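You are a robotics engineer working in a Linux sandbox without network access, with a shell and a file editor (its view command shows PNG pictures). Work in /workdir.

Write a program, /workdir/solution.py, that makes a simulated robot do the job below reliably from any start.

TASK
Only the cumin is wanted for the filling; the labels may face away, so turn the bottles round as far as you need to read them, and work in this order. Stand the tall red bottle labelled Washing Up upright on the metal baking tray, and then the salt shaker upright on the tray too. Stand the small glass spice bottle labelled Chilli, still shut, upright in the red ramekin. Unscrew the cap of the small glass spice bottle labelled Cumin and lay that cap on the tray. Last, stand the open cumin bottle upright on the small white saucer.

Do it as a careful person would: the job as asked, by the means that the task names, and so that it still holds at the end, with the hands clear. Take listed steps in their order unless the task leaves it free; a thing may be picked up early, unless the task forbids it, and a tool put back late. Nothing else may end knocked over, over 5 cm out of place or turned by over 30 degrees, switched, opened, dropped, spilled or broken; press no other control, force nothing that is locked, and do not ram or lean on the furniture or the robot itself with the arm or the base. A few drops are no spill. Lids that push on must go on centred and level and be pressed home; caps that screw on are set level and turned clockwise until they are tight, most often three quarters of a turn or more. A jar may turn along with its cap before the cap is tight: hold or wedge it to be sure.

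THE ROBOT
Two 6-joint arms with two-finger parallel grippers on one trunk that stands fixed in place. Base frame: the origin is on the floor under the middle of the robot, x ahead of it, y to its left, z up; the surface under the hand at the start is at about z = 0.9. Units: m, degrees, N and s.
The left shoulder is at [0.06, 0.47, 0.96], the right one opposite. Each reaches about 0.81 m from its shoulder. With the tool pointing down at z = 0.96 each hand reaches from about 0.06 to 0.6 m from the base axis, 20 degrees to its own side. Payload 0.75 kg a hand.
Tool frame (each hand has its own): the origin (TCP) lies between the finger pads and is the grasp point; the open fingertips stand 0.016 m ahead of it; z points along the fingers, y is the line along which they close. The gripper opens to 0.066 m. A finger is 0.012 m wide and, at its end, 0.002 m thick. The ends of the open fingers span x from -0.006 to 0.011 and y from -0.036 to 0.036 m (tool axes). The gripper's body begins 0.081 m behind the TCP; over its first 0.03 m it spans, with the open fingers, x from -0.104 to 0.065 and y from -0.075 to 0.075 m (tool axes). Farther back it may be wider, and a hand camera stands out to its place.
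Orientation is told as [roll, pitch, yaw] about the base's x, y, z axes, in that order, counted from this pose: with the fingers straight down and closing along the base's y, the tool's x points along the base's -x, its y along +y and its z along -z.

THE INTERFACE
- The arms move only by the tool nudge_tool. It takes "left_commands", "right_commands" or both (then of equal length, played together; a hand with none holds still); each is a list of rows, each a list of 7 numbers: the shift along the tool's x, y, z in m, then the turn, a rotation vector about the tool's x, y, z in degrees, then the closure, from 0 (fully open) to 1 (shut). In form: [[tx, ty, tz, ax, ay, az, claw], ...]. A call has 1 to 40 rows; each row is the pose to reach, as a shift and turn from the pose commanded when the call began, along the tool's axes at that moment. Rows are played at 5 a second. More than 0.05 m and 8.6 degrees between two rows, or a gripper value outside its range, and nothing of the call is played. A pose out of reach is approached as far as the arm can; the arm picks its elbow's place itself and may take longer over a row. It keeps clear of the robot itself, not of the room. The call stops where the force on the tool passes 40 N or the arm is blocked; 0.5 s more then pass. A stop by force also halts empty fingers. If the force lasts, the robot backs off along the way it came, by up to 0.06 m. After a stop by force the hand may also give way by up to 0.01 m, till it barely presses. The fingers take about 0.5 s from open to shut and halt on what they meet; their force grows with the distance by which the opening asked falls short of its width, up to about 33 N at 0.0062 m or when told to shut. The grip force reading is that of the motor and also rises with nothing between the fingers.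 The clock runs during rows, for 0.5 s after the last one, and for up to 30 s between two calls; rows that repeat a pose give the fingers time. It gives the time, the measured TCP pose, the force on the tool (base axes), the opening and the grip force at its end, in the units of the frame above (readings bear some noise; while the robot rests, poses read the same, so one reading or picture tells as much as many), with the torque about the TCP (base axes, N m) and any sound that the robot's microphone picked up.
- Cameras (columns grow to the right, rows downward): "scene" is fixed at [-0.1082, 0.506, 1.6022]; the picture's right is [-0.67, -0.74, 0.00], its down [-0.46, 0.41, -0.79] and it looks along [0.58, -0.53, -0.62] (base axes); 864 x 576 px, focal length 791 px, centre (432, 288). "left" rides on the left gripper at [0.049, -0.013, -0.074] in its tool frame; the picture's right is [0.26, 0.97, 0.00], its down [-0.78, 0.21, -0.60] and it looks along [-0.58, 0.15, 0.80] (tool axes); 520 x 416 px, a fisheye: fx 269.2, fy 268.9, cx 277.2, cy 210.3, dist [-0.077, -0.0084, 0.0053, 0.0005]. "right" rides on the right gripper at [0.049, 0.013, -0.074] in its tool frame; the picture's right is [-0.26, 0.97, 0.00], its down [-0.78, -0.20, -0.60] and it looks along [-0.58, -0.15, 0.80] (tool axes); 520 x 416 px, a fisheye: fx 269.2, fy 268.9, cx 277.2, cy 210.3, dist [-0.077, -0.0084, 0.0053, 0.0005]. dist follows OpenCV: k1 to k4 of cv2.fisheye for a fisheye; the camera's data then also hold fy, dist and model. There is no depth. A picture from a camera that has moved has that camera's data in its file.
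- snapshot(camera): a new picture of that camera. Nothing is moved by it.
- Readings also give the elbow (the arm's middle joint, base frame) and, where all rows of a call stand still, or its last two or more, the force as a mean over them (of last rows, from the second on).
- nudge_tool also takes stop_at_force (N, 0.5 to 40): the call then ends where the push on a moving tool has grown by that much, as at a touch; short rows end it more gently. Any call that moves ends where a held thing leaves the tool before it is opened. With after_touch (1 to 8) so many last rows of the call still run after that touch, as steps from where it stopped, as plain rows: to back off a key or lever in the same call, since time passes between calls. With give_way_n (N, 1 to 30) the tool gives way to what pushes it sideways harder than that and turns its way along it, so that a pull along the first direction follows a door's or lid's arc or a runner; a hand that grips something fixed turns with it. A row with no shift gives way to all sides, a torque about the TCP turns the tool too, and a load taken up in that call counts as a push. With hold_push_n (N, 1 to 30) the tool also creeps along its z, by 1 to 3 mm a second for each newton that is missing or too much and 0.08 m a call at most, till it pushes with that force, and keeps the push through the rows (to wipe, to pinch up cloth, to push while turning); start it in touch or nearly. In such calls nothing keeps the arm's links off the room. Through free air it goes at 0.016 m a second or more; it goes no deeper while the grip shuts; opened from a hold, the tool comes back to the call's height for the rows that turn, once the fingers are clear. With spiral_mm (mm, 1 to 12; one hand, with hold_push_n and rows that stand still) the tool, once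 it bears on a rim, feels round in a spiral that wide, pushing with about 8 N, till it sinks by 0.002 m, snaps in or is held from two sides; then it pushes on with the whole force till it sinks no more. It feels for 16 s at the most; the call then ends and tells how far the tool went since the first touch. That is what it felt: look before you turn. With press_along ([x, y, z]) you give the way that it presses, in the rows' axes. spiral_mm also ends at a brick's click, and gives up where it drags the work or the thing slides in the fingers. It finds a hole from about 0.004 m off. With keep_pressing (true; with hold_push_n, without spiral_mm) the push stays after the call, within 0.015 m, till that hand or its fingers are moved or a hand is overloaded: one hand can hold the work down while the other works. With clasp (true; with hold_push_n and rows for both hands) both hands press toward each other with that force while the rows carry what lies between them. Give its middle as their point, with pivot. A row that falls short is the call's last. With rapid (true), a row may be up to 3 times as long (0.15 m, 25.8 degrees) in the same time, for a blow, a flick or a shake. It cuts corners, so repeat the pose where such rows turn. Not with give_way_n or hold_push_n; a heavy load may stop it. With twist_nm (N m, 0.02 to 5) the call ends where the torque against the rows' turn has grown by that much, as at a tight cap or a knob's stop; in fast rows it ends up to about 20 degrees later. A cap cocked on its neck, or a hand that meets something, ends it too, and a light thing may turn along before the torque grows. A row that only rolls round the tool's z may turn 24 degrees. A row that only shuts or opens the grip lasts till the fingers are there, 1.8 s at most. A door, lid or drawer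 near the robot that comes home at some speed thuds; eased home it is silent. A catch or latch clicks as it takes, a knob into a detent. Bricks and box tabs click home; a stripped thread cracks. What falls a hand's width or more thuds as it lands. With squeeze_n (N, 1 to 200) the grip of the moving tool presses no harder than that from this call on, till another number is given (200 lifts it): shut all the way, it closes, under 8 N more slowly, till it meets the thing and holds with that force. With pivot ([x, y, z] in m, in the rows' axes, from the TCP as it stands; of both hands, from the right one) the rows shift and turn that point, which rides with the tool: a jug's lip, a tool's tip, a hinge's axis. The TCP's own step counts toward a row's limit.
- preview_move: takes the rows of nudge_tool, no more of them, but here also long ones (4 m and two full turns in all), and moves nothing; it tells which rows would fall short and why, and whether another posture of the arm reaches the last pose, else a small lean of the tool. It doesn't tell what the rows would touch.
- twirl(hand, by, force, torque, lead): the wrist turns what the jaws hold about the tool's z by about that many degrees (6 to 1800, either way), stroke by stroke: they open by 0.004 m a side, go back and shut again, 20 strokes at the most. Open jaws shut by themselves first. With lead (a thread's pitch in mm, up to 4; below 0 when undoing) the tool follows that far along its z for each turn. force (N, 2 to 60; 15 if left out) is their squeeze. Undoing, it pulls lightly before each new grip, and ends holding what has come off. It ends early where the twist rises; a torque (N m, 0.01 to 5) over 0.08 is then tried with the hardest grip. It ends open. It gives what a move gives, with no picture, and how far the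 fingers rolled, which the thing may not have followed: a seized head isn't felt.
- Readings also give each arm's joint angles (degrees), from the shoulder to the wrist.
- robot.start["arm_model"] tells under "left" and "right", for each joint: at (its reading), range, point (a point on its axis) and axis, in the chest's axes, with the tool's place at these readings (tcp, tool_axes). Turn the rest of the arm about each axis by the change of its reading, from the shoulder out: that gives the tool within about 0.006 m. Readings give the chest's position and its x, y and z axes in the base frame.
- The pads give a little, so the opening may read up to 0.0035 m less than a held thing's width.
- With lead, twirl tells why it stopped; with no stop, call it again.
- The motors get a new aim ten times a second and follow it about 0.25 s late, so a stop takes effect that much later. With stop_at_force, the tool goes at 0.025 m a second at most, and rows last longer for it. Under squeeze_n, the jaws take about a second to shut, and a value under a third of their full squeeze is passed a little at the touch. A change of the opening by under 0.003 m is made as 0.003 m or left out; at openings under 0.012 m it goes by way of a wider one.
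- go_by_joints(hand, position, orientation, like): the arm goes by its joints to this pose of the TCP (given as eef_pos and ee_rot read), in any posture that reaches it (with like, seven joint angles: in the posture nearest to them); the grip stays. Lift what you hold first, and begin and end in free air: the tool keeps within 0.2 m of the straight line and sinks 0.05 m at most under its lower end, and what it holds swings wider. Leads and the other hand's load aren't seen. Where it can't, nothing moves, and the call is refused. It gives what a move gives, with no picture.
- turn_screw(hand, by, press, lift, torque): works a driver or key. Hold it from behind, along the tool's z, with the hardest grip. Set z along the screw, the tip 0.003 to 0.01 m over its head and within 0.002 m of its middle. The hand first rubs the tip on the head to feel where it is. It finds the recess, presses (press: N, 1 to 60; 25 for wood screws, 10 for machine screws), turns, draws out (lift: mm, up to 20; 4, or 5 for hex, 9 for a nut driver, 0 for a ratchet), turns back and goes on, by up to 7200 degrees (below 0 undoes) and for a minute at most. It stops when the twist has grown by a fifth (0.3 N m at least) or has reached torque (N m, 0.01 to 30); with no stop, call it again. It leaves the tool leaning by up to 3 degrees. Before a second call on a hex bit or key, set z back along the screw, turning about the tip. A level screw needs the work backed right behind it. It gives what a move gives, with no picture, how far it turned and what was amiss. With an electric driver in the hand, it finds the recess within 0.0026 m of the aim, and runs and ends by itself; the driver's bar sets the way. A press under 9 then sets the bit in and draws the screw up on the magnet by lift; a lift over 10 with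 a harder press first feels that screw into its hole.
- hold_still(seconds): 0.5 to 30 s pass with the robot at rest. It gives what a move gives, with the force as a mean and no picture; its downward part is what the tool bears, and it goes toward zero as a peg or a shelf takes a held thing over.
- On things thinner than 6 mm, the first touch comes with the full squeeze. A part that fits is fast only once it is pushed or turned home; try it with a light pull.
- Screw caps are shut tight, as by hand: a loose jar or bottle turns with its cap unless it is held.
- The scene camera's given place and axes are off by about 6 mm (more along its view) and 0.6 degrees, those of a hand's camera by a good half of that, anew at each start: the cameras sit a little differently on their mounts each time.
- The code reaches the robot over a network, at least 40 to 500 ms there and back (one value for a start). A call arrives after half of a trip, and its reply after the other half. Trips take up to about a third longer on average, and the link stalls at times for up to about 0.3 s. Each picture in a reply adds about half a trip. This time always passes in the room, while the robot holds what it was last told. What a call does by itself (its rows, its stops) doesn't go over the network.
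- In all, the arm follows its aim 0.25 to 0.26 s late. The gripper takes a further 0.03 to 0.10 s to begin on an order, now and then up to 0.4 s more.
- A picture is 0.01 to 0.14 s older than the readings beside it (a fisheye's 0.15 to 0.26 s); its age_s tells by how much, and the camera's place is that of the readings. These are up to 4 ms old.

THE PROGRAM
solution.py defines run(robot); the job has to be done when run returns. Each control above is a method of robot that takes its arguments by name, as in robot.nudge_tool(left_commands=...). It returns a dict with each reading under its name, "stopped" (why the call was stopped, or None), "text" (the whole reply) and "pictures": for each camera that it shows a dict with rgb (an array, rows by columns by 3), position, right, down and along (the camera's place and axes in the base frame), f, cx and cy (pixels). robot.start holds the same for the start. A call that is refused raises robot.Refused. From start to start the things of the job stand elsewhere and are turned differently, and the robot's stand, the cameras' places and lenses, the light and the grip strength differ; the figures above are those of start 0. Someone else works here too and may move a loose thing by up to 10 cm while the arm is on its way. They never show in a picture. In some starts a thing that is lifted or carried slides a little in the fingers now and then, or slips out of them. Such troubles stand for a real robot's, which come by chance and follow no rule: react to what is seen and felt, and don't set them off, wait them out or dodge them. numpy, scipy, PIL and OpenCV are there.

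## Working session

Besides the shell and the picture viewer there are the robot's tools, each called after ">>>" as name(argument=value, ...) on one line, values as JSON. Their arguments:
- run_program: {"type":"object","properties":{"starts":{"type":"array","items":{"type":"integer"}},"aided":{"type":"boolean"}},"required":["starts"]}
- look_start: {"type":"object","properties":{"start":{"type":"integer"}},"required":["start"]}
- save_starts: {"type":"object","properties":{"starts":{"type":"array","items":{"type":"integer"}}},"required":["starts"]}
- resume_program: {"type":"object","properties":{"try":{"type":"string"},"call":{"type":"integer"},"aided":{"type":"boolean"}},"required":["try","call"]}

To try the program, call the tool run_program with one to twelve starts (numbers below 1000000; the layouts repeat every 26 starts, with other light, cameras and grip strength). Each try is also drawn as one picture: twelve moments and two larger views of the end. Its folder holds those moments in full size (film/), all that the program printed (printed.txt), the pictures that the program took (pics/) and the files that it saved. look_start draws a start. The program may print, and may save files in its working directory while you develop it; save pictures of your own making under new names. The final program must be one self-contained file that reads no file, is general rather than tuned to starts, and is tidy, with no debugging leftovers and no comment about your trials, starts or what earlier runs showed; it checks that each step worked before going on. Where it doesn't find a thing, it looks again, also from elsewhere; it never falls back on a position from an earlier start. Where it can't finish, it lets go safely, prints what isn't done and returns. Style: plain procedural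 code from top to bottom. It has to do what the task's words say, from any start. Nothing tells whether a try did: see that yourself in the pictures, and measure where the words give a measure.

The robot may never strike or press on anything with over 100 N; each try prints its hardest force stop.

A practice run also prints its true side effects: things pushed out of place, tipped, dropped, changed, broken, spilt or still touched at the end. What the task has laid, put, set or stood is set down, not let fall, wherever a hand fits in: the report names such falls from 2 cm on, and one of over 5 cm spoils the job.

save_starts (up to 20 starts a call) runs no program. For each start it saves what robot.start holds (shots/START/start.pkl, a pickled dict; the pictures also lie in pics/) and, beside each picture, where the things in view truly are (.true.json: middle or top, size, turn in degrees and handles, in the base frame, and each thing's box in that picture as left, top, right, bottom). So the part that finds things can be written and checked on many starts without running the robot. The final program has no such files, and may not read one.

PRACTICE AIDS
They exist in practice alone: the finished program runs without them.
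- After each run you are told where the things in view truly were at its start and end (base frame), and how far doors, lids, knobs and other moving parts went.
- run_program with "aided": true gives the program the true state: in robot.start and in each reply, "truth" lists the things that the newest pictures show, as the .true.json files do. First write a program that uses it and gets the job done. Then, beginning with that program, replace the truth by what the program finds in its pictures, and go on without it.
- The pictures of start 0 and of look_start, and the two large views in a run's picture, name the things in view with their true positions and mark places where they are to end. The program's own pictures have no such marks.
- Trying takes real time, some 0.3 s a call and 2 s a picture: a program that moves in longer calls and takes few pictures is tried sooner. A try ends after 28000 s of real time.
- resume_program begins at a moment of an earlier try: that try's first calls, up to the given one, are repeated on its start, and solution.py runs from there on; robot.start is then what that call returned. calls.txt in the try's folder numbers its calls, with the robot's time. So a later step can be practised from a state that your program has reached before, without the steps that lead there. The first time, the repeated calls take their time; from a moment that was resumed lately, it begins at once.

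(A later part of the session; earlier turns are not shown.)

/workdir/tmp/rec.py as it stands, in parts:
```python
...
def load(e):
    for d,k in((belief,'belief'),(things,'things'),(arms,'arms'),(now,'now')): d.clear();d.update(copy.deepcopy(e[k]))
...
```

>>> run_program(starts=[484730,827985,195723,329554,643438,212238,163107,847345,346565,578796,234678,264622], aided=false)

```text
start 484730: the program ran to its end; ended at 819 s after 341 calls; force stops 0; side effects: none; picture: runs/023_start484730/film.png
truly, at the start (base frame, m): washing-up liquid middle [0.342, 0.201, 1.012], turned 66.0 degrees; baking tray middle [0.71, 0.18, 0.909], turned -90.0 degrees; salt shaker middle [0.43, 0.16, 0.944], turned 90.0 degrees; spice jar middle [0.368, -0.007, 0.95], turned -51.0 degrees; ramekin middle [0.63, -0.1, 0.923], turned -90.0 degrees; spice jar middle [0.523, 0.165, 0.95], turned 73.0 degrees; saucer middle [0.48, -0.16, 0.91], turned -90.0 degrees; lid middle [0.368, -0.007, 0.994], turned -51.0 degrees; lid middle [0.523, 0.165, 0.994], turned 73.0 degrees
truly, at the end (base frame, m): washing-up liquid middle [0.72, 0.221, 1.016], turned 90.0 degrees; baking tray middle [0.71, 0.18, 0.909], turned -90.0 degrees; salt shaker middle [0.659, 0.101, 0.948], turned 98.0 degrees; spice jar middle [0.635, -0.095, 0.958], turned -73.0 degrees; ramekin middle [0.63, -0.1, 0.923], turned -90.0 degrees; spice jar middle [0.473, -0.167, 0.956], turned 39.0 degrees; saucer middle [0.48, -0.16, 0.91], turned -90.0 degrees; lid middle [0.635, -0.095, 1.002], turned -73.0 degrees
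truly, parts that move: top left chest drawer slides from 0 (shut) to 475 (open) mm: 0 at the start, 0 to 0 on the way, 0 at the end; cooker oven dial turns from 0 (shut) to 260 (open) degrees: 0 at the start, 0 to 0 on the way, 0 at the end; second left chest drawer slides from 0 (shut) to 475 (open) mm: 0 at the start, 0 to 0 on the way, 0 at the end; cooker front right knob turns from 180 (shut) to 0 (open) degrees: 180 at the start, 180 to 180 on the way, 180 at the end; cooker back right knob turns from 180 (shut) to 0 (open) degrees: 180 at the start, 180 to 180 on the way, 180 at the end

start 827985: the program ran to its end; ended at 684 s after 312 calls; force stops 0; side effects: none; picture: runs/023_start827985/film.png
truly, at the start (base frame, m): washing-up liquid middle [0.373, 0.327, 1.012], turned -57.0 degrees; baking tray middle [0.71, 0.23, 0.909], turned -90.0 degrees; salt shaker middle [0.43, 0.21, 0.944], turned 90.0 degrees; spice jar middle [0.521, 0.055, 0.95], turned 121.0 degrees; ramekin middle [0.63, -0.05, 0.923], turned -90.0 degrees; spice jar middle [0.395, 0.116, 0.95], turned -178.0 degrees; saucer middle [0.48, -0.11, 0.91], turned -90.0 degrees; lid middle [0.395, 0.116, 0.994], turned -178.0 degrees; lid middle [0.521, 0.055, 0.994], turned 121.0 degrees; top left chest drawer middle [0.548, 0.175, 0.78], slid to 0.0 (shut 0.0, open 0.475)
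truly, at the end (base frame, m): washing-up liquid middle [0.697, 0.247, 1.016], turned -55.0 degrees; baking tray middle [0.71, 0.23, 0.909], turned -90.0 degrees; salt shaker middle [0.621, 0.15, 0.948], turned 95.0 degrees; spice jar middle [0.635, -0.045, 0.958], turned 109.0 degrees; ramekin middle [0.63, -0.05, 0.923], turned -90.0 degrees; spice jar middle [0.481, -0.109, 0.956], turned 163.0 degrees; saucer middle [0.48, -0.11, 0.91], turned -90.0 degrees; lid middle [0.635, -0.045, 1.002], turned 109.0 degrees
truly, parts that move: top left chest drawer slides from 0 (shut) to 475 (open) mm: 0 at the start, 0 to 0 on the way, 0 at the end; cooker oven dial turns from 0 (shut) to 260 (open) degrees: 0 at the start, 0 to 0 on the way, 0 at the end; second left chest drawer slides from 0 (shut) to 475 (open) mm: 0 at the start, 0 to 0 on the way, 0 at the end; cooker front right knob turns from 180 (shut) to 0 (open) degrees: 180 at the start, 180 to 180 on the way, 180 at the end; cooker back right knob turns from 180 (shut) to 0 (open) degrees: 180 at the start, 180 to 180 on the way, 180 at the end

start 195723: the program ran to its end; ended at 764 s after 313 calls; force stops 0; side effects: none; picture: runs/023_start195723/film.png
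truly, at the start (base frame, m): washing-up liquid middle [0.433, 0.365, 1.012], turned 131.0 degrees; baking tray middle [0.71, 0.28, 0.909], turned -90.0 degrees; salt shaker middle [0.43, 0.26, 0.944], turned 90.0 degrees; spice jar middle [0.404, 0.098, 0.95], turned 46.0 degrees; ramekin middle [0.63, 0.0, 0.923], turned -90.0 degrees; spice jar middle [0.411, 0.194, 0.95], turned 167.0 degrees; saucer middle [0.48, -0.06, 0.91], turned -90.0 degrees; lid middle [0.411, 0.194, 0.994], turned 167.0 degrees; lid middle [0.404, 0.098, 0.994], turned 46.0 degrees; top left chest drawer middle [0.548, 0.225, 0.78], slid to 0.0 (shut 0.0, open 0.475); dough scrap middle [0.652, -0.545, 0.904]
truly, at the end (base frame, m): washing-up liquid middle [0.719, 0.302, 1.016], turned 132.0 degrees; baking tray middle [0.71, 0.28, 0.909], turned -90.0 degrees; salt shaker middle [0.641, 0.201, 0.948], turned 135.0 degrees; spice jar middle [0.631, 0.002, 0.958], turned 26.0 degrees; ramekin middle [0.63, 0.0, 0.923], turned -90.0 degrees; spice jar middle [0.48, -0.061, 0.956], turned 154.0 degrees; saucer middle [0.48, -0.06, 0.91], turned -90.0 degrees
truly, parts that move: top left chest drawer slides from 0 (shut) to 475 (open) mm: 0 at the start, 0 to 0 on the way, 0 at the end; cooker oven dial turns from 0 (shut) to 260 (open) degrees: 0 at the start, 0 to 0 on the way, 0 at the end; second left chest drawer slides from 0 (shut) to 475 (open) mm: 0 at the start, 0 to 0 on the way, 0 at the end; cooker front right knob turns from 180 (shut) to 0 (open) degrees: 180 at the start, 180 to 180 on the way, 180 at the end; cooker back right knob turns from 180 (shut) to 0 (open) degrees: 180 at the start, 180 to 180 on the way, 180 at the end

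start 329554: the program ran to its end; ended at 707 s after 316 calls; force stops 0; side effects: none; picture: runs/023_start329554/film.png
truly, at the start (base frame, m): washing-up liquid middle [0.31, 0.379, 1.012], turned -48.0 degrees; baking tray middle [0.66, 0.23, 0.909], turned -90.0 degrees; salt shaker middle [0.38, 0.21, 0.944], turned 90.0 degrees; spice jar middle [0.428, 0.059, 0.95], turned -9.0 degrees; ramekin middle [0.58, -0.05, 0.923], turned -90.0 degrees; spice jar middle [0.362, 0.144, 0.95], turned 127.0 degrees; saucer middle [0.43, -0.11, 0.91], turned -90.0 degrees; lid middle [0.362, 0.144, 0.994], turned 127.0 degrees; lid middle [0.428, 0.059, 0.994], turned -9.0 degrees; dough scrap middle [0.602, -0.595, 0.904]; dough round middle [0.624, -0.554, 0.906]; round dough cutter middle [0.652, -0.482, 0.925], turned -83.0 degrees; top left chest drawer middle [0.498, 0.175, 0.78], slid to 0.0 (shut 0.0, open 0.475); dough round middle [0.634, -0.614, 0.905]
truly, at the end (base frame, m): washing-up liquid middle [0.688, 0.248, 1.016], turned -48.0 degrees; baking tray middle [0.66, 0.23, 0.909], turned -90.0 degrees; salt shaker middle [0.592, 0.152, 0.948], turned 117.0 degrees; spice jar middle [0.581, -0.049, 0.958], turned -25.0 degrees; ramekin middle [0.58, -0.05, 0.923], turned -90.0 degrees; spice jar middle [0.43, -0.108, 0.956], turned 120.0 degrees; saucer middle [0.43, -0.11, 0.91], turned -90.0 degrees; lid middle [0.581, -0.049, 1.002], turned -25.0 degrees
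truly, parts that move: top left chest drawer slides from 0 (shut) to 475 (open) mm: 0 at the start, 0 to 0 on the way, 0 at the end; cooker oven dial turns from 0 (shut) to 260 (open) degrees: 0 at the start, 0 to 0 on the way, 0 at the end; second left chest drawer slides from 0 (shut) to 475 (open) mm: 0 at the start, 0 to 0 on the way, 0 at the end; cooker front right knob turns from 180 (shut) to 0 (open) degrees: 180 at the start, 180 to 180 on the way, 180 at the end; cooker back right knob turns from 180 (shut) to 0 (open) degrees: 180 at the start, 180 to 180 on the way, 180 at the end

start 643438: the program ran to its end; ended at 699 s after 335 calls; force stops 0; side effects: none; picture: runs/023_start643438/film.png
truly, at the start (base frame, m): washing-up liquid middle [0.427, 0.293, 1.012], turned -39.0 degrees; baking tray middle [0.66, 0.23, 0.909], turned -90.0 degrees; salt shaker middle [0.38, 0.21, 0.944], turned 90.0 degrees; spice jar middle [0.433, 0.014, 0.95], turned 180.0 degrees; ramekin middle [0.58, -0.05, 0.923], turned -90.0 degrees; spice jar middle [0.42, 0.146, 0.95], turned -138.0 degrees; saucer middle [0.43, -0.11, 0.91], turned -90.0 degrees; lid middle [0.42, 0.146, 0.994], turned -138.0 degrees; lid middle [0.433, 0.014, 0.994], turned 180.0 degrees; dough scrap middle [0.602, -0.595, 0.904]; dough round middle [0.624, -0.554, 0.906]; round dough cutter middle [0.652, -0.482, 0.925], turned -83.0 degrees; top left chest drawer middle [0.498, 0.175, 0.78], slid to 0.0 (shut 0.0, open 0.475); dough round middle [0.634, -0.614, 0.905]
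truly, at the end (base frame, m): washing-up liquid middle [0.694, 0.253, 1.016], turned -34.0 degrees; baking tray middle [0.66, 0.23, 0.909], turned -90.0 degrees; salt shaker middle [0.591, 0.151, 0.948], turned 85.0 degrees; spice jar middle [0.578, -0.047, 0.958], turned 167.0 degrees; ramekin middle [0.58, -0.05, 0.923], turned -90.0 degrees; spice jar middle [0.43, -0.108, 0.956], turned -155.0 degrees; saucer middle [0.43, -0.11, 0.91], turned -90.0 degrees; lid middle [0.578, -0.047, 1.002], turned 167.0 degrees
truly, parts that move: top left chest drawer slides from 0 (shut) to 475 (open) mm: 0 at the start, 0 to 0 on the way, 0 at the end; cooker oven dial turns from 0 (shut) to 260 (open) degrees: 0 at the start, 0 to 0 on the way, 0 at the end; second left chest drawer slides from 0 (shut) to 475 (open) mm: 0 at the start, 0 to 0 on the way, 0 at the end; cooker front right knob turns from 180 (shut) to 0 (open) degrees: 180 at the start, 180 to 180 on the way, 180 at the end; cooker back right knob turns from 180 (shut) to 0 (open) degrees: 180 at the start, 180 to 180 on the way, 180 at the end

start 212238: the program ran to its end; ended at 695 s after 307 calls; force stops 0; side effects: none; picture: runs/023_start212238/film.png
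truly, at the start (base frame, m): washing-up liquid middle [0.36, 0.327, 1.012], turned 112.0 degrees; baking tray middle [0.66, 0.23, 0.909], turned -90.0 degrees; salt shaker middle [0.38, 0.21, 0.944], turned 90.0 degrees; spice jar middle [0.473, 0.101, 0.95], turned 132.0 degrees; ramekin middle [0.58, -0.05, 0.923], turned -90.0 degrees; spice jar middle [0.352, 0.114, 0.95], turned -95.0 degrees; saucer middle [0.43, -0.11, 0.91], turned -90.0 degrees; lid middle [0.352, 0.114, 0.994], turned -95.0 degrees; lid middle [0.473, 0.101, 0.994], turned 132.0 degrees; dough scrap middle [0.602, -0.595, 0.904]; top left chest drawer middle [0.498, 0.175, 0.78], slid to 0.0 (shut 0.0, open 0.475); dough round middle [0.624, -0.554, 0.906]; round dough cutter middle [0.652, -0.482, 0.925], turned -83.0 degrees; dough round middle [0.634, -0.614, 0.905]
truly, at the end (base frame, m): washing-up liquid middle [0.688, 0.249, 1.016], turned 118.0 degrees; baking tray middle [0.66, 0.23, 0.909], turned -90.0 degrees; salt shaker middle [0.61, 0.172, 0.948], turned 100.0 degrees; spice jar middle [0.584, -0.049, 0.958], turned 96.0 degrees; ramekin middle [0.58, -0.05, 0.923], turned -90.0 degrees; spice jar middle [0.432, -0.111, 0.956], turned -99.0 degrees; saucer middle [0.43, -0.11, 0.91], turned -90.0 degrees; lid middle [0.584, -0.049, 1.002], turned 96.0 degrees; lid middle [0.593, 0.333, 0.913], turned -48.0 degrees
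truly, parts that move: top left chest drawer slides from 0 (shut) to 475 (open) mm: 0 at the start, 0 to 0 on the way, 0 at the end; cooker oven dial turns from 0 (shut) to 260 (open) degrees: 0 at the start, 0 to 0 on the way, 0 at the end; second left chest drawer slides from 0 (shut) to 475 (open) mm: 0 at the start, 0 to 0 on the way, 0 at the end; cooker front right knob turns from 180 (shut) to 0 (open) degrees: 180 at the start, 180 to 180 on the way, 180 at the end

start 163107: the program ran to its end; ended at 829 s after 367 calls; force stops 0; side effects: none; picture: runs/023_start163107/film.png
truly, at the start (base frame, m): washing-up liquid middle [0.353, 0.325, 1.012], turned 82.0 degrees; baking tray middle [0.66, 0.23, 0.909], turned -90.0 degrees; salt shaker middle [0.38, 0.21, 0.944], turned 90.0 degrees; spice jar middle [0.404, 0.067, 0.95], turned 23.0 degrees; ramekin middle [0.58, -0.05, 0.923], turned -90.0 degrees; spice jar middle [0.467, 0.182, 0.95], turned -27.0 degrees; saucer middle [0.43, -0.11, 0.91], turned -90.0 degrees; lid middle [0.467, 0.182, 0.994], turned -27.0 degrees; lid middle [0.404, 0.067, 0.994], turned 23.0 degrees; dough scrap middle [0.602, -0.595, 0.904]; dough round middle [0.624, -0.554, 0.906]; round dough cutter middle [0.652, -0.482, 0.925], turned -83.0 degrees; dough round middle [0.634, -0.614, 0.905]; top left chest drawer middle [0.498, 0.175, 0.78], slid to 0.0 (shut 0.0, open 0.475)
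truly, at the end (base frame, m): washing-up liquid middle [0.691, 0.251, 1.016], turned 88.0 degrees; baking tray middle [0.66, 0.23, 0.909], turned -90.0 degrees; salt shaker middle [0.611, 0.111, 0.948], turned 95.0 degrees; spice jar middle [0.581, -0.049, 0.958], turned 4.0 degrees; ramekin middle [0.58, -0.05, 0.923], turned -90.0 degrees; spice jar middle [0.43, -0.107, 0.956], turned -46.0 degrees; saucer middle [0.43, -0.11, 0.91], turned -90.0 degrees; lid middle [0.581, -0.049, 1.002], turned 4.0 degrees; lid middle [0.595, 0.331, 0.913], turned 7.0 degrees
truly, parts that move: top left chest drawer slides from 0 (shut) to 475 (open) mm: 0 at the start, 0 to 0 on the way, 0 at the end; cooker oven dial turns from 0 (shut) to 260 (open) degrees: 0 at the start, 0 to 0 on the way, 0 at the end; second left chest drawer slides from 0 (shut) to 475 (open) mm: 0 at the start, 0 to 0 on the way, 0 at the end; cooker front right knob turns from 180 (shut) to 0 (open) degrees: 180 at the start, 180 to 180 on the way, 180 at the end; cooker back right knob turns from 180 (shut) to 0 (open) degrees: 180 at the start, 180 to 180 on the way, 180 at the end

start 847345: the program ran to its end; ended at 774 s after 354 calls; force stops 0; side effects: none; picture: runs/023_start847345/film.png
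truly, at the start (base frame, m): washing-up liquid middle [0.334, 0.38, 1.012], turned -70.0 degrees; baking tray middle [0.66, 0.23, 0.909], turned -90.0 degrees; salt shaker middle [0.38, 0.21, 0.944], turned 90.0 degrees; spice jar middle [0.299, 0.032, 0.95], turned -154.0 degrees; ramekin middle [0.58, -0.05, 0.923], turned -90.0 degrees; spice jar middle [0.446, 0.19, 0.95], turned -171.0 degrees; saucer middle [0.43, -0.11, 0.91], turned -90.0 degrees; lid middle [0.446, 0.19, 0.994], turned -171.0 degrees; lid middle [0.299, 0.032, 0.994], turned -154.0 degrees; dough scrap middle [0.602, -0.595, 0.904]; dough round middle [0.624, -0.554, 0.906]; round dough cutter middle [0.652, -0.482, 0.925], turned -83.0 degrees; top left chest drawer middle [0.498, 0.175, 0.78], slid to 0.0 (shut 0.0, open 0.475); dough round middle [0.634, -0.614, 0.905]
truly, at the end (base frame, m): washing-up liquid middle [0.665, 0.246, 1.016], turned -71.0 degrees; baking tray middle [0.66, 0.23, 0.909], turned -90.0 degrees; salt shaker middle [0.584, 0.125, 0.948], turned 96.0 degrees; spice jar middle [0.58, -0.051, 0.958], turned -180.0 degrees; ramekin middle [0.58, -0.05, 0.923], turned -90.0 degrees; spice jar middle [0.425, -0.107, 0.956], turned 165.0 degrees; saucer middle [0.43, -0.11, 0.91], turned -90.0 degrees; lid middle [0.58, -0.051, 1.002], turned -180.0 degrees; lid middle [0.595, 0.326, 0.913], turned -161.0 degrees
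truly, parts that move: top left chest drawer slides from 0 (shut) to 475 (open) mm: 0 at the start, 0 to 0 on the way, 0 at the end; cooker oven dial turns from 0 (shut) to 260 (open) degrees: 0 at the start, 0 to 0 on the way, 0 at the end; second left chest drawer slides from 0 (shut) to 475 (open) mm: 0 at the start, 0 to 0 on the way, 0 at the end; cooker front right knob turns from 180 (shut) to 0 (open) degrees: 180 at the start, 180 to 180 on the way, 180 at the end; cooker back right knob turns from 180 (shut) to 0 (open) degrees: 180 at the start, 180 to 180 on the way, 180 at the end

start 346565: the program ran to its end; ended at 699 s after 302 calls; force stops 0; side effects: none; picture: runs/023_start346565/film.png
truly, at the start (base frame, m): washing-up liquid middle [0.404, 0.302, 1.012], turned -54.0 degrees; baking tray middle [0.66, 0.23, 0.909], turned -90.0 degrees; salt shaker middle [0.38, 0.21, 0.944], turned 90.0 degrees; spice jar middle [0.328, 0.133, 0.95], turned -140.0 degrees; ramekin middle [0.58, -0.05, 0.923], turned -90.0 degrees; spice jar middle [0.457, 0.17, 0.95], turned -105.0 degrees; saucer middle [0.43, -0.11, 0.91], turned -90.0 degrees; lid middle [0.328, 0.133, 0.994], turned -140.0 degrees; lid middle [0.457, 0.17, 0.994], turned -105.0 degrees; dough scrap middle [0.602, -0.595, 0.904]; dough round middle [0.624, -0.554, 0.906]; round dough cutter middle [0.652, -0.482, 0.925], turned -83.0 degrees; dough round middle [0.634, -0.614, 0.905]
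truly, at the end (base frame, m): washing-up liquid middle [0.691, 0.253, 1.016], turned -49.0 degrees; baking tray middle [0.66, 0.23, 0.909], turned -90.0 degrees; salt shaker middle [0.61, 0.151, 0.948], turned 119.0 degrees; spice jar middle [0.578, -0.047, 0.958], turned -166.0 degrees; ramekin middle [0.58, -0.05, 0.923], turned -90.0 degrees; spice jar middle [0.431, -0.109, 0.956], turned -125.0 degrees; saucer middle [0.43, -0.11, 0.91], turned -90.0 degrees; lid middle [0.578, -0.047, 1.002], turned -166.0 degrees
truly, parts that move: top left chest drawer slides from 0 (shut) to 475 (open) mm: 0 at the start, 0 to 0 on the way, 0 at the end; cooker oven dial turns from 0 (shut) to 260 (open) degrees: 0 at the start, 0 to 0 on the way, 0 at the end; second left chest drawer slides from 0 (shut) to 475 (open) mm: 0 at the start, 0 to 0 on the way, 0 at the end; cooker front right knob turns from 180 (shut) to 0 (open) degrees: 180 at the start, 180 to 180 on the way, 180 at the end

start 578796: the program ran to its end; ended at 725 s after 317 calls; force stops 0; side effects: none; picture: runs/023_start578796/film.png
truly, at the start (base frame, m): washing-up liquid middle [0.46, 0.34, 1.012], turned -106.0 degrees; baking tray middle [0.66, 0.23, 0.909], turned -90.0 degrees; salt shaker middle [0.38, 0.21, 0.944], turned 90.0 degrees; spice jar middle [0.317, -0.068, 0.95], turned -161.0 degrees; ramekin middle [0.58, -0.05, 0.923], turned -90.0 degrees; spice jar middle [0.386, 0.121, 0.95], turned -68.0 degrees; saucer middle [0.43, -0.11, 0.91], turned -90.0 degrees; dough scrap middle [0.602, -0.595, 0.904]; dough round middle [0.624, -0.554, 0.906]; round dough cutter middle [0.652, -0.482, 0.925], turned -83.0 degrees; lid middle [0.317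, -0.068, 0.994], turned -161.0 degrees; dough round middle [0.634, -0.614, 0.905]
truly, at the end (base frame, m): washing-up liquid middle [0.693, 0.252, 1.016], turned -107.0 degrees; baking tray middle [0.66, 0.23, 0.909], turned -90.0 degrees; salt shaker middle [0.591, 0.152, 0.948], turned 97.0 degrees; spice jar middle [0.58, -0.048, 0.958], turned -179.0 degrees; ramekin middle [0.58, -0.05, 0.923], turned -90.0 degrees; spice jar middle [0.43, -0.108, 0.956], turned -76.0 degrees; saucer middle [0.43, -0.11, 0.91], turned -90.0 degrees; lid middle [0.58, -0.048, 1.002], turned -179.0 degrees; lid middle [0.592, 0.331, 0.913], turned -21.0 degrees
truly, parts that move: cooker oven dial turns from 0 (shut) to 260 (open) degrees: 0 at the start, 0 to 0 on the way, 0 at the end; top left chest drawer slides from 0 (shut) to 475 (open) mm: 0 at the start, 0 to 0 on the way, 0 at the end; cooker front right knob turns from 180 (shut) to 0 (open) degrees: 180 at the start, 180 to 180 on the way, 180 at the end; second left chest drawer slides from 0 (shut) to 475 (open) mm: 0 at the start, 0 to 0 on the way, 0 at the end; cooker back right knob turns from 180 (shut) to 0 (open) degrees: 180 at the start, 180 to 180 on the way, 180 at the end

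start 234678: the program ran to its end; ended at 840 s after 338 calls; force stops 0; side effects: none; picture: runs/023_start234678/film.png
truly, at the start (base frame, m): washing-up liquid middle [0.371, 0.367, 1.012], turned 177.0 degrees; baking tray middle [0.66, 0.23, 0.909], turned -90.0 degrees; salt shaker middle [0.38, 0.21, 0.944], turned 90.0 degrees; spice jar middle [0.319, 0.042, 0.95], turned 153.0 degrees; ramekin middle [0.58, -0.05, 0.923], turned -90.0 degrees; spice jar middle [0.448, 0.154, 0.95], turned -72.0 degrees; saucer middle [0.43, -0.11, 0.91], turned -90.0 degrees; lid middle [0.448, 0.154, 0.994], turned -72.0 degrees; lid middle [0.319, 0.042, 0.994], turned 153.0 degrees; dough scrap middle [0.602, -0.595, 0.904]; top left chest drawer middle [0.498, 0.175, 0.78], slid to 0.0 (shut 0.0, open 0.475); dough round middle [0.624, -0.554, 0.906]; round dough cutter middle [0.652, -0.482, 0.925], turned -83.0 degrees; dough round middle [0.634, -0.614, 0.905]
truly, at the end (base frame, m): washing-up liquid middle [0.69, 0.251, 1.016], turned 173.0 degrees; baking tray middle [0.66, 0.23, 0.909], turned -90.0 degrees; salt shaker middle [0.611, 0.15, 0.948], turned 90.0 degrees; spice jar middle [0.581, -0.048, 0.958], turned 129.0 degrees; ramekin middle [0.58, -0.05, 0.923], turned -90.0 degrees; spice jar middle [0.432, -0.109, 0.956], turned -69.0 degrees; saucer middle [0.43, -0.11, 0.91], turned -90.0 degrees; lid middle [0.581, -0.048, 1.002], turned 129.0 degrees; lid middle [0.595, 0.331, 0.913], turned -22.0 degrees
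truly, parts that move: top left chest drawer slides from 0 (shut) to 475 (open) mm: 0 at the start, 0 to 0 on the way, 0 at the end; cooker oven dial turns from 0 (shut) to 260 (open) degrees: 0 at the start, 0 to 0 on the way, 0 at the end; second left chest drawer slides from 0 (shut) to 475 (open) mm: 0 at the start, 0 to 0 on the way, 0 at the end; cooker front right knob turns from 180 (shut) to 0 (open) degrees: 180 at the start, 180 to 180 on the way, 180 at the end

start 264622: the program ran to its end; ended at 851 s after 378 calls; force stops 0; side effects: none; picture: runs/023_start264622/film.png
truly, at the start (base frame, m): washing-up liquid middle [0.37, 0.344, 1.012], turned -118.0 degrees; baking tray middle [0.71, 0.18, 0.909], turned -90.0 degrees; salt shaker middle [0.43, 0.16, 0.944], turned 90.0 degrees; spice jar middle [0.394, 0.081, 0.95], turned -131.0 degrees; ramekin middle [0.63, -0.1, 0.923], turned -90.0 degrees; spice jar middle [0.478, 0.061, 0.95], turned 20.0 degrees; saucer middle [0.48, -0.16, 0.91], turned -90.0 degrees; lid middle [0.394, 0.081, 0.994], turned -131.0 degrees; lid middle [0.478, 0.061, 0.994], turned 20.0 degrees; top left chest drawer middle [0.548, 0.125, 0.78], slid to 0.0 (shut 0.0, open 0.475)
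truly, at the end (base frame, m): washing-up liquid middle [0.719, 0.218, 1.016], turned -116.0 degrees; baking tray middle [0.71, 0.18, 0.909], turned -90.0 degrees; salt shaker middle [0.639, 0.102, 0.948], turned 98.0 degrees; spice jar middle [0.631, -0.099, 0.958], turned -158.0 degrees; ramekin middle [0.63, -0.1, 0.923], turned -90.0 degrees; spice jar middle [0.479, -0.158, 0.956], turned 1.0 degrees; saucer middle [0.48, -0.16, 0.91], turned -90.0 degrees; lid middle [0.631, -0.099, 1.002], turned -158.0 degrees
truly, parts that move: top left chest drawer slides from 0 (shut) to 475 (open) mm: 0 at the start, 0 to 0 on the way, 0 at the end; cooker oven dial turns from 0 (shut) to 260 (open) degrees: 0 at the start, 0 to 0 on the way, 0 at the end; second left chest drawer slides from 0 (shut) to 475 (open) mm: 0 at the start, 0 to 0 on the way, 0 at the end; cooker front right knob turns from 180 (shut) to 0 (open) degrees: 180 at the start, 180 to 180 on the way, 180 at the end; cooker back right knob turns from 180 (shut) to 0 (open) degrees: 180 at the start, 180 to 180 on the way, 180 at the end
```

```bash
cd /workdir && d=runs/023_start484730; ls $d $d/film; ls $d/pics | tail -12; head -5 $d/calls.txt; cat runs/023*/printed.txt; for d in runs/023*; do echo -n "${d##*start}: "; awk '{print $4,$5,$6,$7,$8,$9}' $d/calls.txt | sort | uniq -c | tr -s ' \n' ' '; echo; done
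```

```text
runs/023_start484730:
calls.txt
film
film.png
pics
printed.txt
solution.py

runs/023_start484730/film:
00_0s.png
01_35s.png
02_60s.png
03_98s.png
04_142s.png
05_183s.png
06_259s.png
07_323s.png
08_453s.png
09_627s.png
10_698s.png
11_819s.png
378_right.json
378_right.png
380_left.json
380_left.png
382_right.json
382_right.png
385_left.json
385_left.png
388_left.json
388_left.png
392_right.json
392_right.png
1 4.7 s nudge_tool
2 5.7 s go_by_joints
3 10.5 s nudge_tool
4 11.5 s go_by_joints
5 16.3 s nudge_tool
163107:  2 go_by_joints 66 hold_still 233 nudge_tool 66 snapshot 
195723:  2 go_by_joints 56 hold_still 199 nudge_tool 56 snapshot 
212238:  2 go_by_joints 54 hold_still 197 nudge_tool 54 snapshot 
234678:  2 go_by_joints 63 hold_still 210 nudge_tool 63 snapshot 
264622:  3 go_by_joints 68 hold_still 239 nudge_tool 68 snapshot 
329554:  2 go_by_joints 56 hold_still 202 nudge_tool 56 snapshot 
346565:  2 go_by_joints 55 hold_still 190 nudge_tool 55 snapshot 
484730:  2 go_by_joints 61 hold_still 217 nudge_tool 61 snapshot 
578796:  2 go_by_joints 55 hold_still 205 nudge_tool 55 snapshot 
643438:  2 go_by_joints 60 hold_still 213 nudge_tool 60 snapshot 
827985:  2 go_by_joints 55 hold_still 200 nudge_tool 55 snapshot 
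847345:  2 go_by_joints 63 hold_still 226 nudge_tool 63 snapshot 
```

```bash
cd /workdir && cat > tmp/ends.py <<'EOF'
import sys,glob,json,cv2,numpy as np
tiles=[]
for d in sorted(glob.glob('runs/'+sys.argv[1]+'*')):
    fs=sorted(glob.glob(d+'/pics/*_left.json'))
    best=[f for f in fs[-6:] if abs(json.load(open(f))['position'][1]-0.29)<0.06] or fs
    im=cv2.imread(best[-1][:-5]+'.png')[0:300,60:500].copy()
    cv2.putText(im,d.split('start')[1],(4,18),0,0.6,(0,255,0),2)
    tiles.append(im)
while len(tiles)%4: tiles.append(0*tiles[0])
cv2.imwrite('tmp/a.png',np.vstack([np.hstack(tiles[i:i+4]) for i in range(0,len(tiles),4)]))
EOF
python tmp/ends.py 023; cat $(ls runs/023_start484730/pics/*left.json | tail -1)
```

```text
{"position": [0.2204, 0.1951, 1.2911], "right": [0.6844, 0.7257, -0.0701], "down": [0.4363, -0.3305, 0.8369], "along": [0.5842, -0.6034, -0.5428], "f": 269.2, "cx": 277.2, "cy": 210.3, "fy": 268.9, "dist": [-0.077, -0.0084, 0.0053, 0.0005], "model": "fisheye", "age_s": 0.248}
```

View /workdir/tmp/a.png

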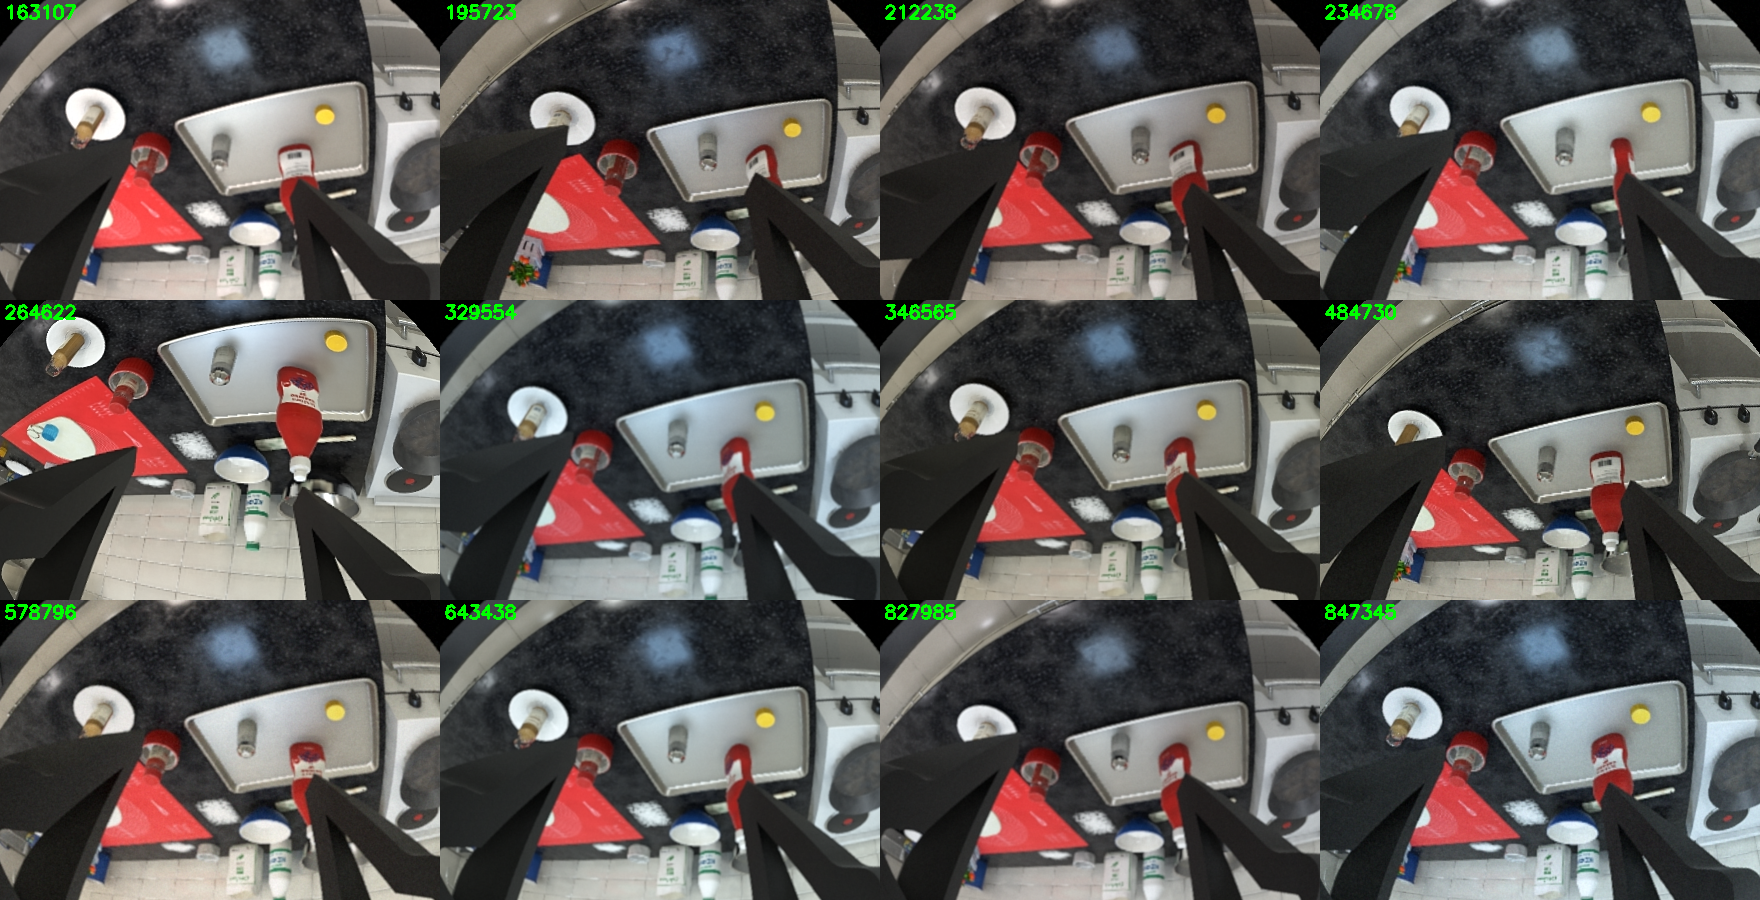

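```bash
cd /workdir && cat > tmp/seq.py <<'EOF'
import sys,glob,json,numpy as np
for d in sorted(glob.glob('runs/'+sys.argv[1]+'*')):
    out=[]
    for f in sorted(glob.glob(d+'/pics/*.json')):
        if 'true' in f or 'scene' in f or '000_' in f: continue
        j=json.load(open(f)); p=j['position']; n=f.split('/')[-1]
        far=p[2]>1.225 and p[0]<0.42 and j['along'][2]>-0.75 and abs(j['along'][2])>0.3 and p[2]>1.25
        out.append('.' if far else ' %s%s(%.2f,%.2f,%.3f)'%(n[:3],n[4],*p))
    print(d.split('start')[1],''.join(out))
EOF
python tmp/seq.py 023 | head -3
```

```text
163107 ....... 040l(0.24,0.37,1.198) 047l(0.27,0.36,1.079) 051l(0.27,0.36,1.113) 079l(0.61,0.28,1.129). 084l(0.61,0.28,1.129).. 106l(0.28,0.28,1.049) 112l(0.31,0.26,0.973) 115l(0.31,0.26,1.008) 147l(0.53,0.15,1.056). 151l(0.53,0.15,1.056).... 180r(0.32,-0.02,1.067)... 193r(0.32,-0.02,1.067) 200r(0.34,0.00,0.972) 203r(0.34,0.00,1.008) 215r(0.50,-0.09,1.055). 219r(0.50,-0.09,1.056).... 247r(0.24,-0.12,1.250) 251l(0.36,0.25,1.062) 257l(0.39,0.23,0.954) 260l(0.39,0.23,0.987) 267l(0.33,0.18,0.989)... 290r(0.32,0.02,1.094) 299l(0.41,0.17,1.132) 326l(0.38,0.17,1.118) 339l(0.53,0.32,1.040)... 365l(0.31,0.20,1.059) 372l(0.33,0.18,0.959) 375l(0.33,0.18,0.992) 389l(0.38,-0.03,1.014). 393l(0.38,-0.03,1.014)......
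195723 ...... 035r(0.24,-0.12,1.248) 041l(0.31,0.38,1.200) 048l(0.35,0.37,1.083) 052l(0.35,0.37,1.117) 074l(0.63,0.30,1.134). 078l(0.63,0.30,1.134)... 106l(0.37,0.36,1.050) 112l(0.39,0.34,0.972) 115l(0.39,0.34,1.007) 130l(0.55,0.22,1.026). 134l(0.55,0.22,1.026)... 159r(0.33,0.00,1.078) 165r(0.35,0.03,0.955) 168r(0.35,0.03,0.989) 190r(0.55,-0.05,1.038). 194r(0.55,-0.05,1.038)..... 226r(0.33,0.07,1.081) 234l(0.42,0.24,1.133) 262l(0.39,0.24,1.117) 275l(0.57,0.35,1.025)... 300l(0.30,0.26,1.060) 305l(0.33,0.24,0.959) 308l(0.33,0.24,0.994) 329l(0.41,0.00,1.014). 333l(0.41,0.00,1.014)...... 363r(0.24,-0.12,1.249)
212238 ...... 035r(0.24,-0.12,1.248) 040l(0.25,0.36,1.197) 047l(0.28,0.36,1.077) 051l(0.28,0.36,1.110) 078l(0.61,0.28,1.128). 083l(0.61,0.28,1.128).. 102l(0.27,0.28,1.049) 108l(0.31,0.26,0.971) 111l(0.31,0.26,1.007) 133l(0.53,0.21,1.023). 137l(0.53,0.21,1.023)... 161r(0.42,-0.03,1.067) 166r(0.43,0.02,0.956) 170r(0.43,0.02,0.990) 182r(0.50,-0.09,1.040). 187r(0.50,-0.09,1.041).... 213r(0.24,-0.13,1.249) 218r(0.29,0.02,1.095) 226l(0.36,0.17,1.129) 254l(0.33,0.16,1.115) 270l(0.53,0.32,1.039).. 292l(0.27,0.20,1.056) 297l(0.29,0.18,0.955) 301l(0.29,0.18,0.992) 321l(0.38,-0.03,1.009). 325l(0.38,-0.03,1.009)...... 355r(0.24,-0.12,1.250)
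```

```bash
cd /workdir && cat > tmp/seq.py <<'EOF'
import sys,glob,json,cv2,numpy as np
rows=[]
for d in sorted(glob.glob('runs/'+sys.argv[1]+'*')):
    P=[(f,json.load(open(f))['position']) for f in sorted(glob.glob(d+'/pics/*.json')) if not('true' in f or 'scene' in f or '000_' in f)]
    low=[(f,np.array(p)) for f,p in P if p[2]<1.22]
    out=[];t=[]
    for i,((f,a),(g,b)) in enumerate(zip(low,low[1:])):
        n=f.split('/')[-1]
        if np.linalg.norm((a-b)[:2])<0.008 and 0.02<b[2]-a[2]<0.045: out.append('lift%s%s(%.2f,%.2f)'%(n[:3],n[4],*a[:2]))
        elif np.linalg.norm(a-b)<0.004 and int(g.split('/')[-1][:3])-int(n[:3])<7: out.append('put')
        elif np.linalg.norm(a-b)<0.03: out.append('REPEEK'+n[:5])
    print(d.split('start')[1],len(low),' '.join(out))
EOF
python tmp/seq.py 023
```

```text
163107 29 lift047l(0.27,0.36) put lift112l(0.31,0.26) put REPEEK180_r lift200r(0.34,0.00) put lift257l(0.39,0.23) lift372l(0.33,0.18) put
195723 24 lift048l(0.35,0.37) put lift112l(0.39,0.34) put lift165r(0.35,0.03) put lift305l(0.33,0.24) put
212238 24 lift047l(0.28,0.36) put lift108l(0.31,0.26) put lift166r(0.43,0.02) put lift297l(0.29,0.18) put
234678 29 lift047l(0.28,0.38) put lift144l(0.31,0.26) put lift198r(0.27,-0.03) put lift318l(0.37,0.21) lift345l(0.38,0.14) put
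264622 30 lift048l(0.29,0.36) put lift111l(0.35,0.20) put lift168r(0.34,0.01) put lift238l(0.40,0.11) lift371r(0.34,0.05) put
329554 24 lift050l(0.23,0.39) put lift113l(0.33,0.27) put lift174r(0.37,-0.01) put lift306l(0.29,0.20) put
346565 24 lift048l(0.32,0.32) put lift103l(0.32,0.28) put lift160r(0.28,0.06) put lift297l(0.38,0.21) put
484730 28 lift048l(0.27,0.25) put lift111l(0.35,0.21) put lift167r(0.31,-0.08) put lift229l(0.44,0.20) lift340r(0.34,0.05) put
578796 24 lift049l(0.37,0.36) put lift111l(0.31,0.26) put lift168r(0.26,-0.14) put lift313l(0.32,0.18) put
643438 26 lift045l(0.35,0.32) put lift134l(0.32,0.25) put lift197r(0.37,-0.05) put lift325l(0.35,0.19) put
827985 24 lift047l(0.29,0.35) put lift111l(0.35,0.25) put lift161r(0.45,-0.00) put lift303r(0.34,0.05) put
847345 28 lift045l(0.25,0.39) put lift108l(0.31,0.25) put lift171r(0.25,-0.04) put lift234l(0.37,0.22) lift347l(0.32,0.16) put
```

```bash
cd /workdir && cat > tmp/low.py <<'EOF'
import sys,glob,json,cv2,numpy as np
tiles=[]
for spec in sys.argv[1:]:
    s,a,b=spec.split(':'); d=glob.glob('runs/*'+s)[-1]
    for f in sorted(glob.glob(d+'/pics/*.json')):
        n=f.split('/')[-1]
        if 'true' in n or not int(a)<=int(n[:3])<=int(b): continue
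        p=json.load(open(f))['position']
        if p[2]>1.22 and not (len(spec.split(':'))==3 and n[4]=='l' and abs(p[1]-0.29)<0.06): continue
        im=cv2.resize(cv2.imread(f[:-5]+'.png'),(364,291))
        cv2.putText(im,'%s %s %.2f %.2f %.2f'%(s[-6:],n[:5],*p),(4,16),0,0.5,(0,255,0),1); tiles.append(im)
while len(tiles)%5: tiles.append(0*tiles[0])
cv2.imwrite('tmp/a.png',np.vstack([np.hstack(tiles[i:i+5]) for i in range(0,len(tiles),5)]))
EOF
python tmp/low.py start234678:95:148 start234678:312:349 start643438:95:136 start163107:178:200
```

```text
(no output)
```

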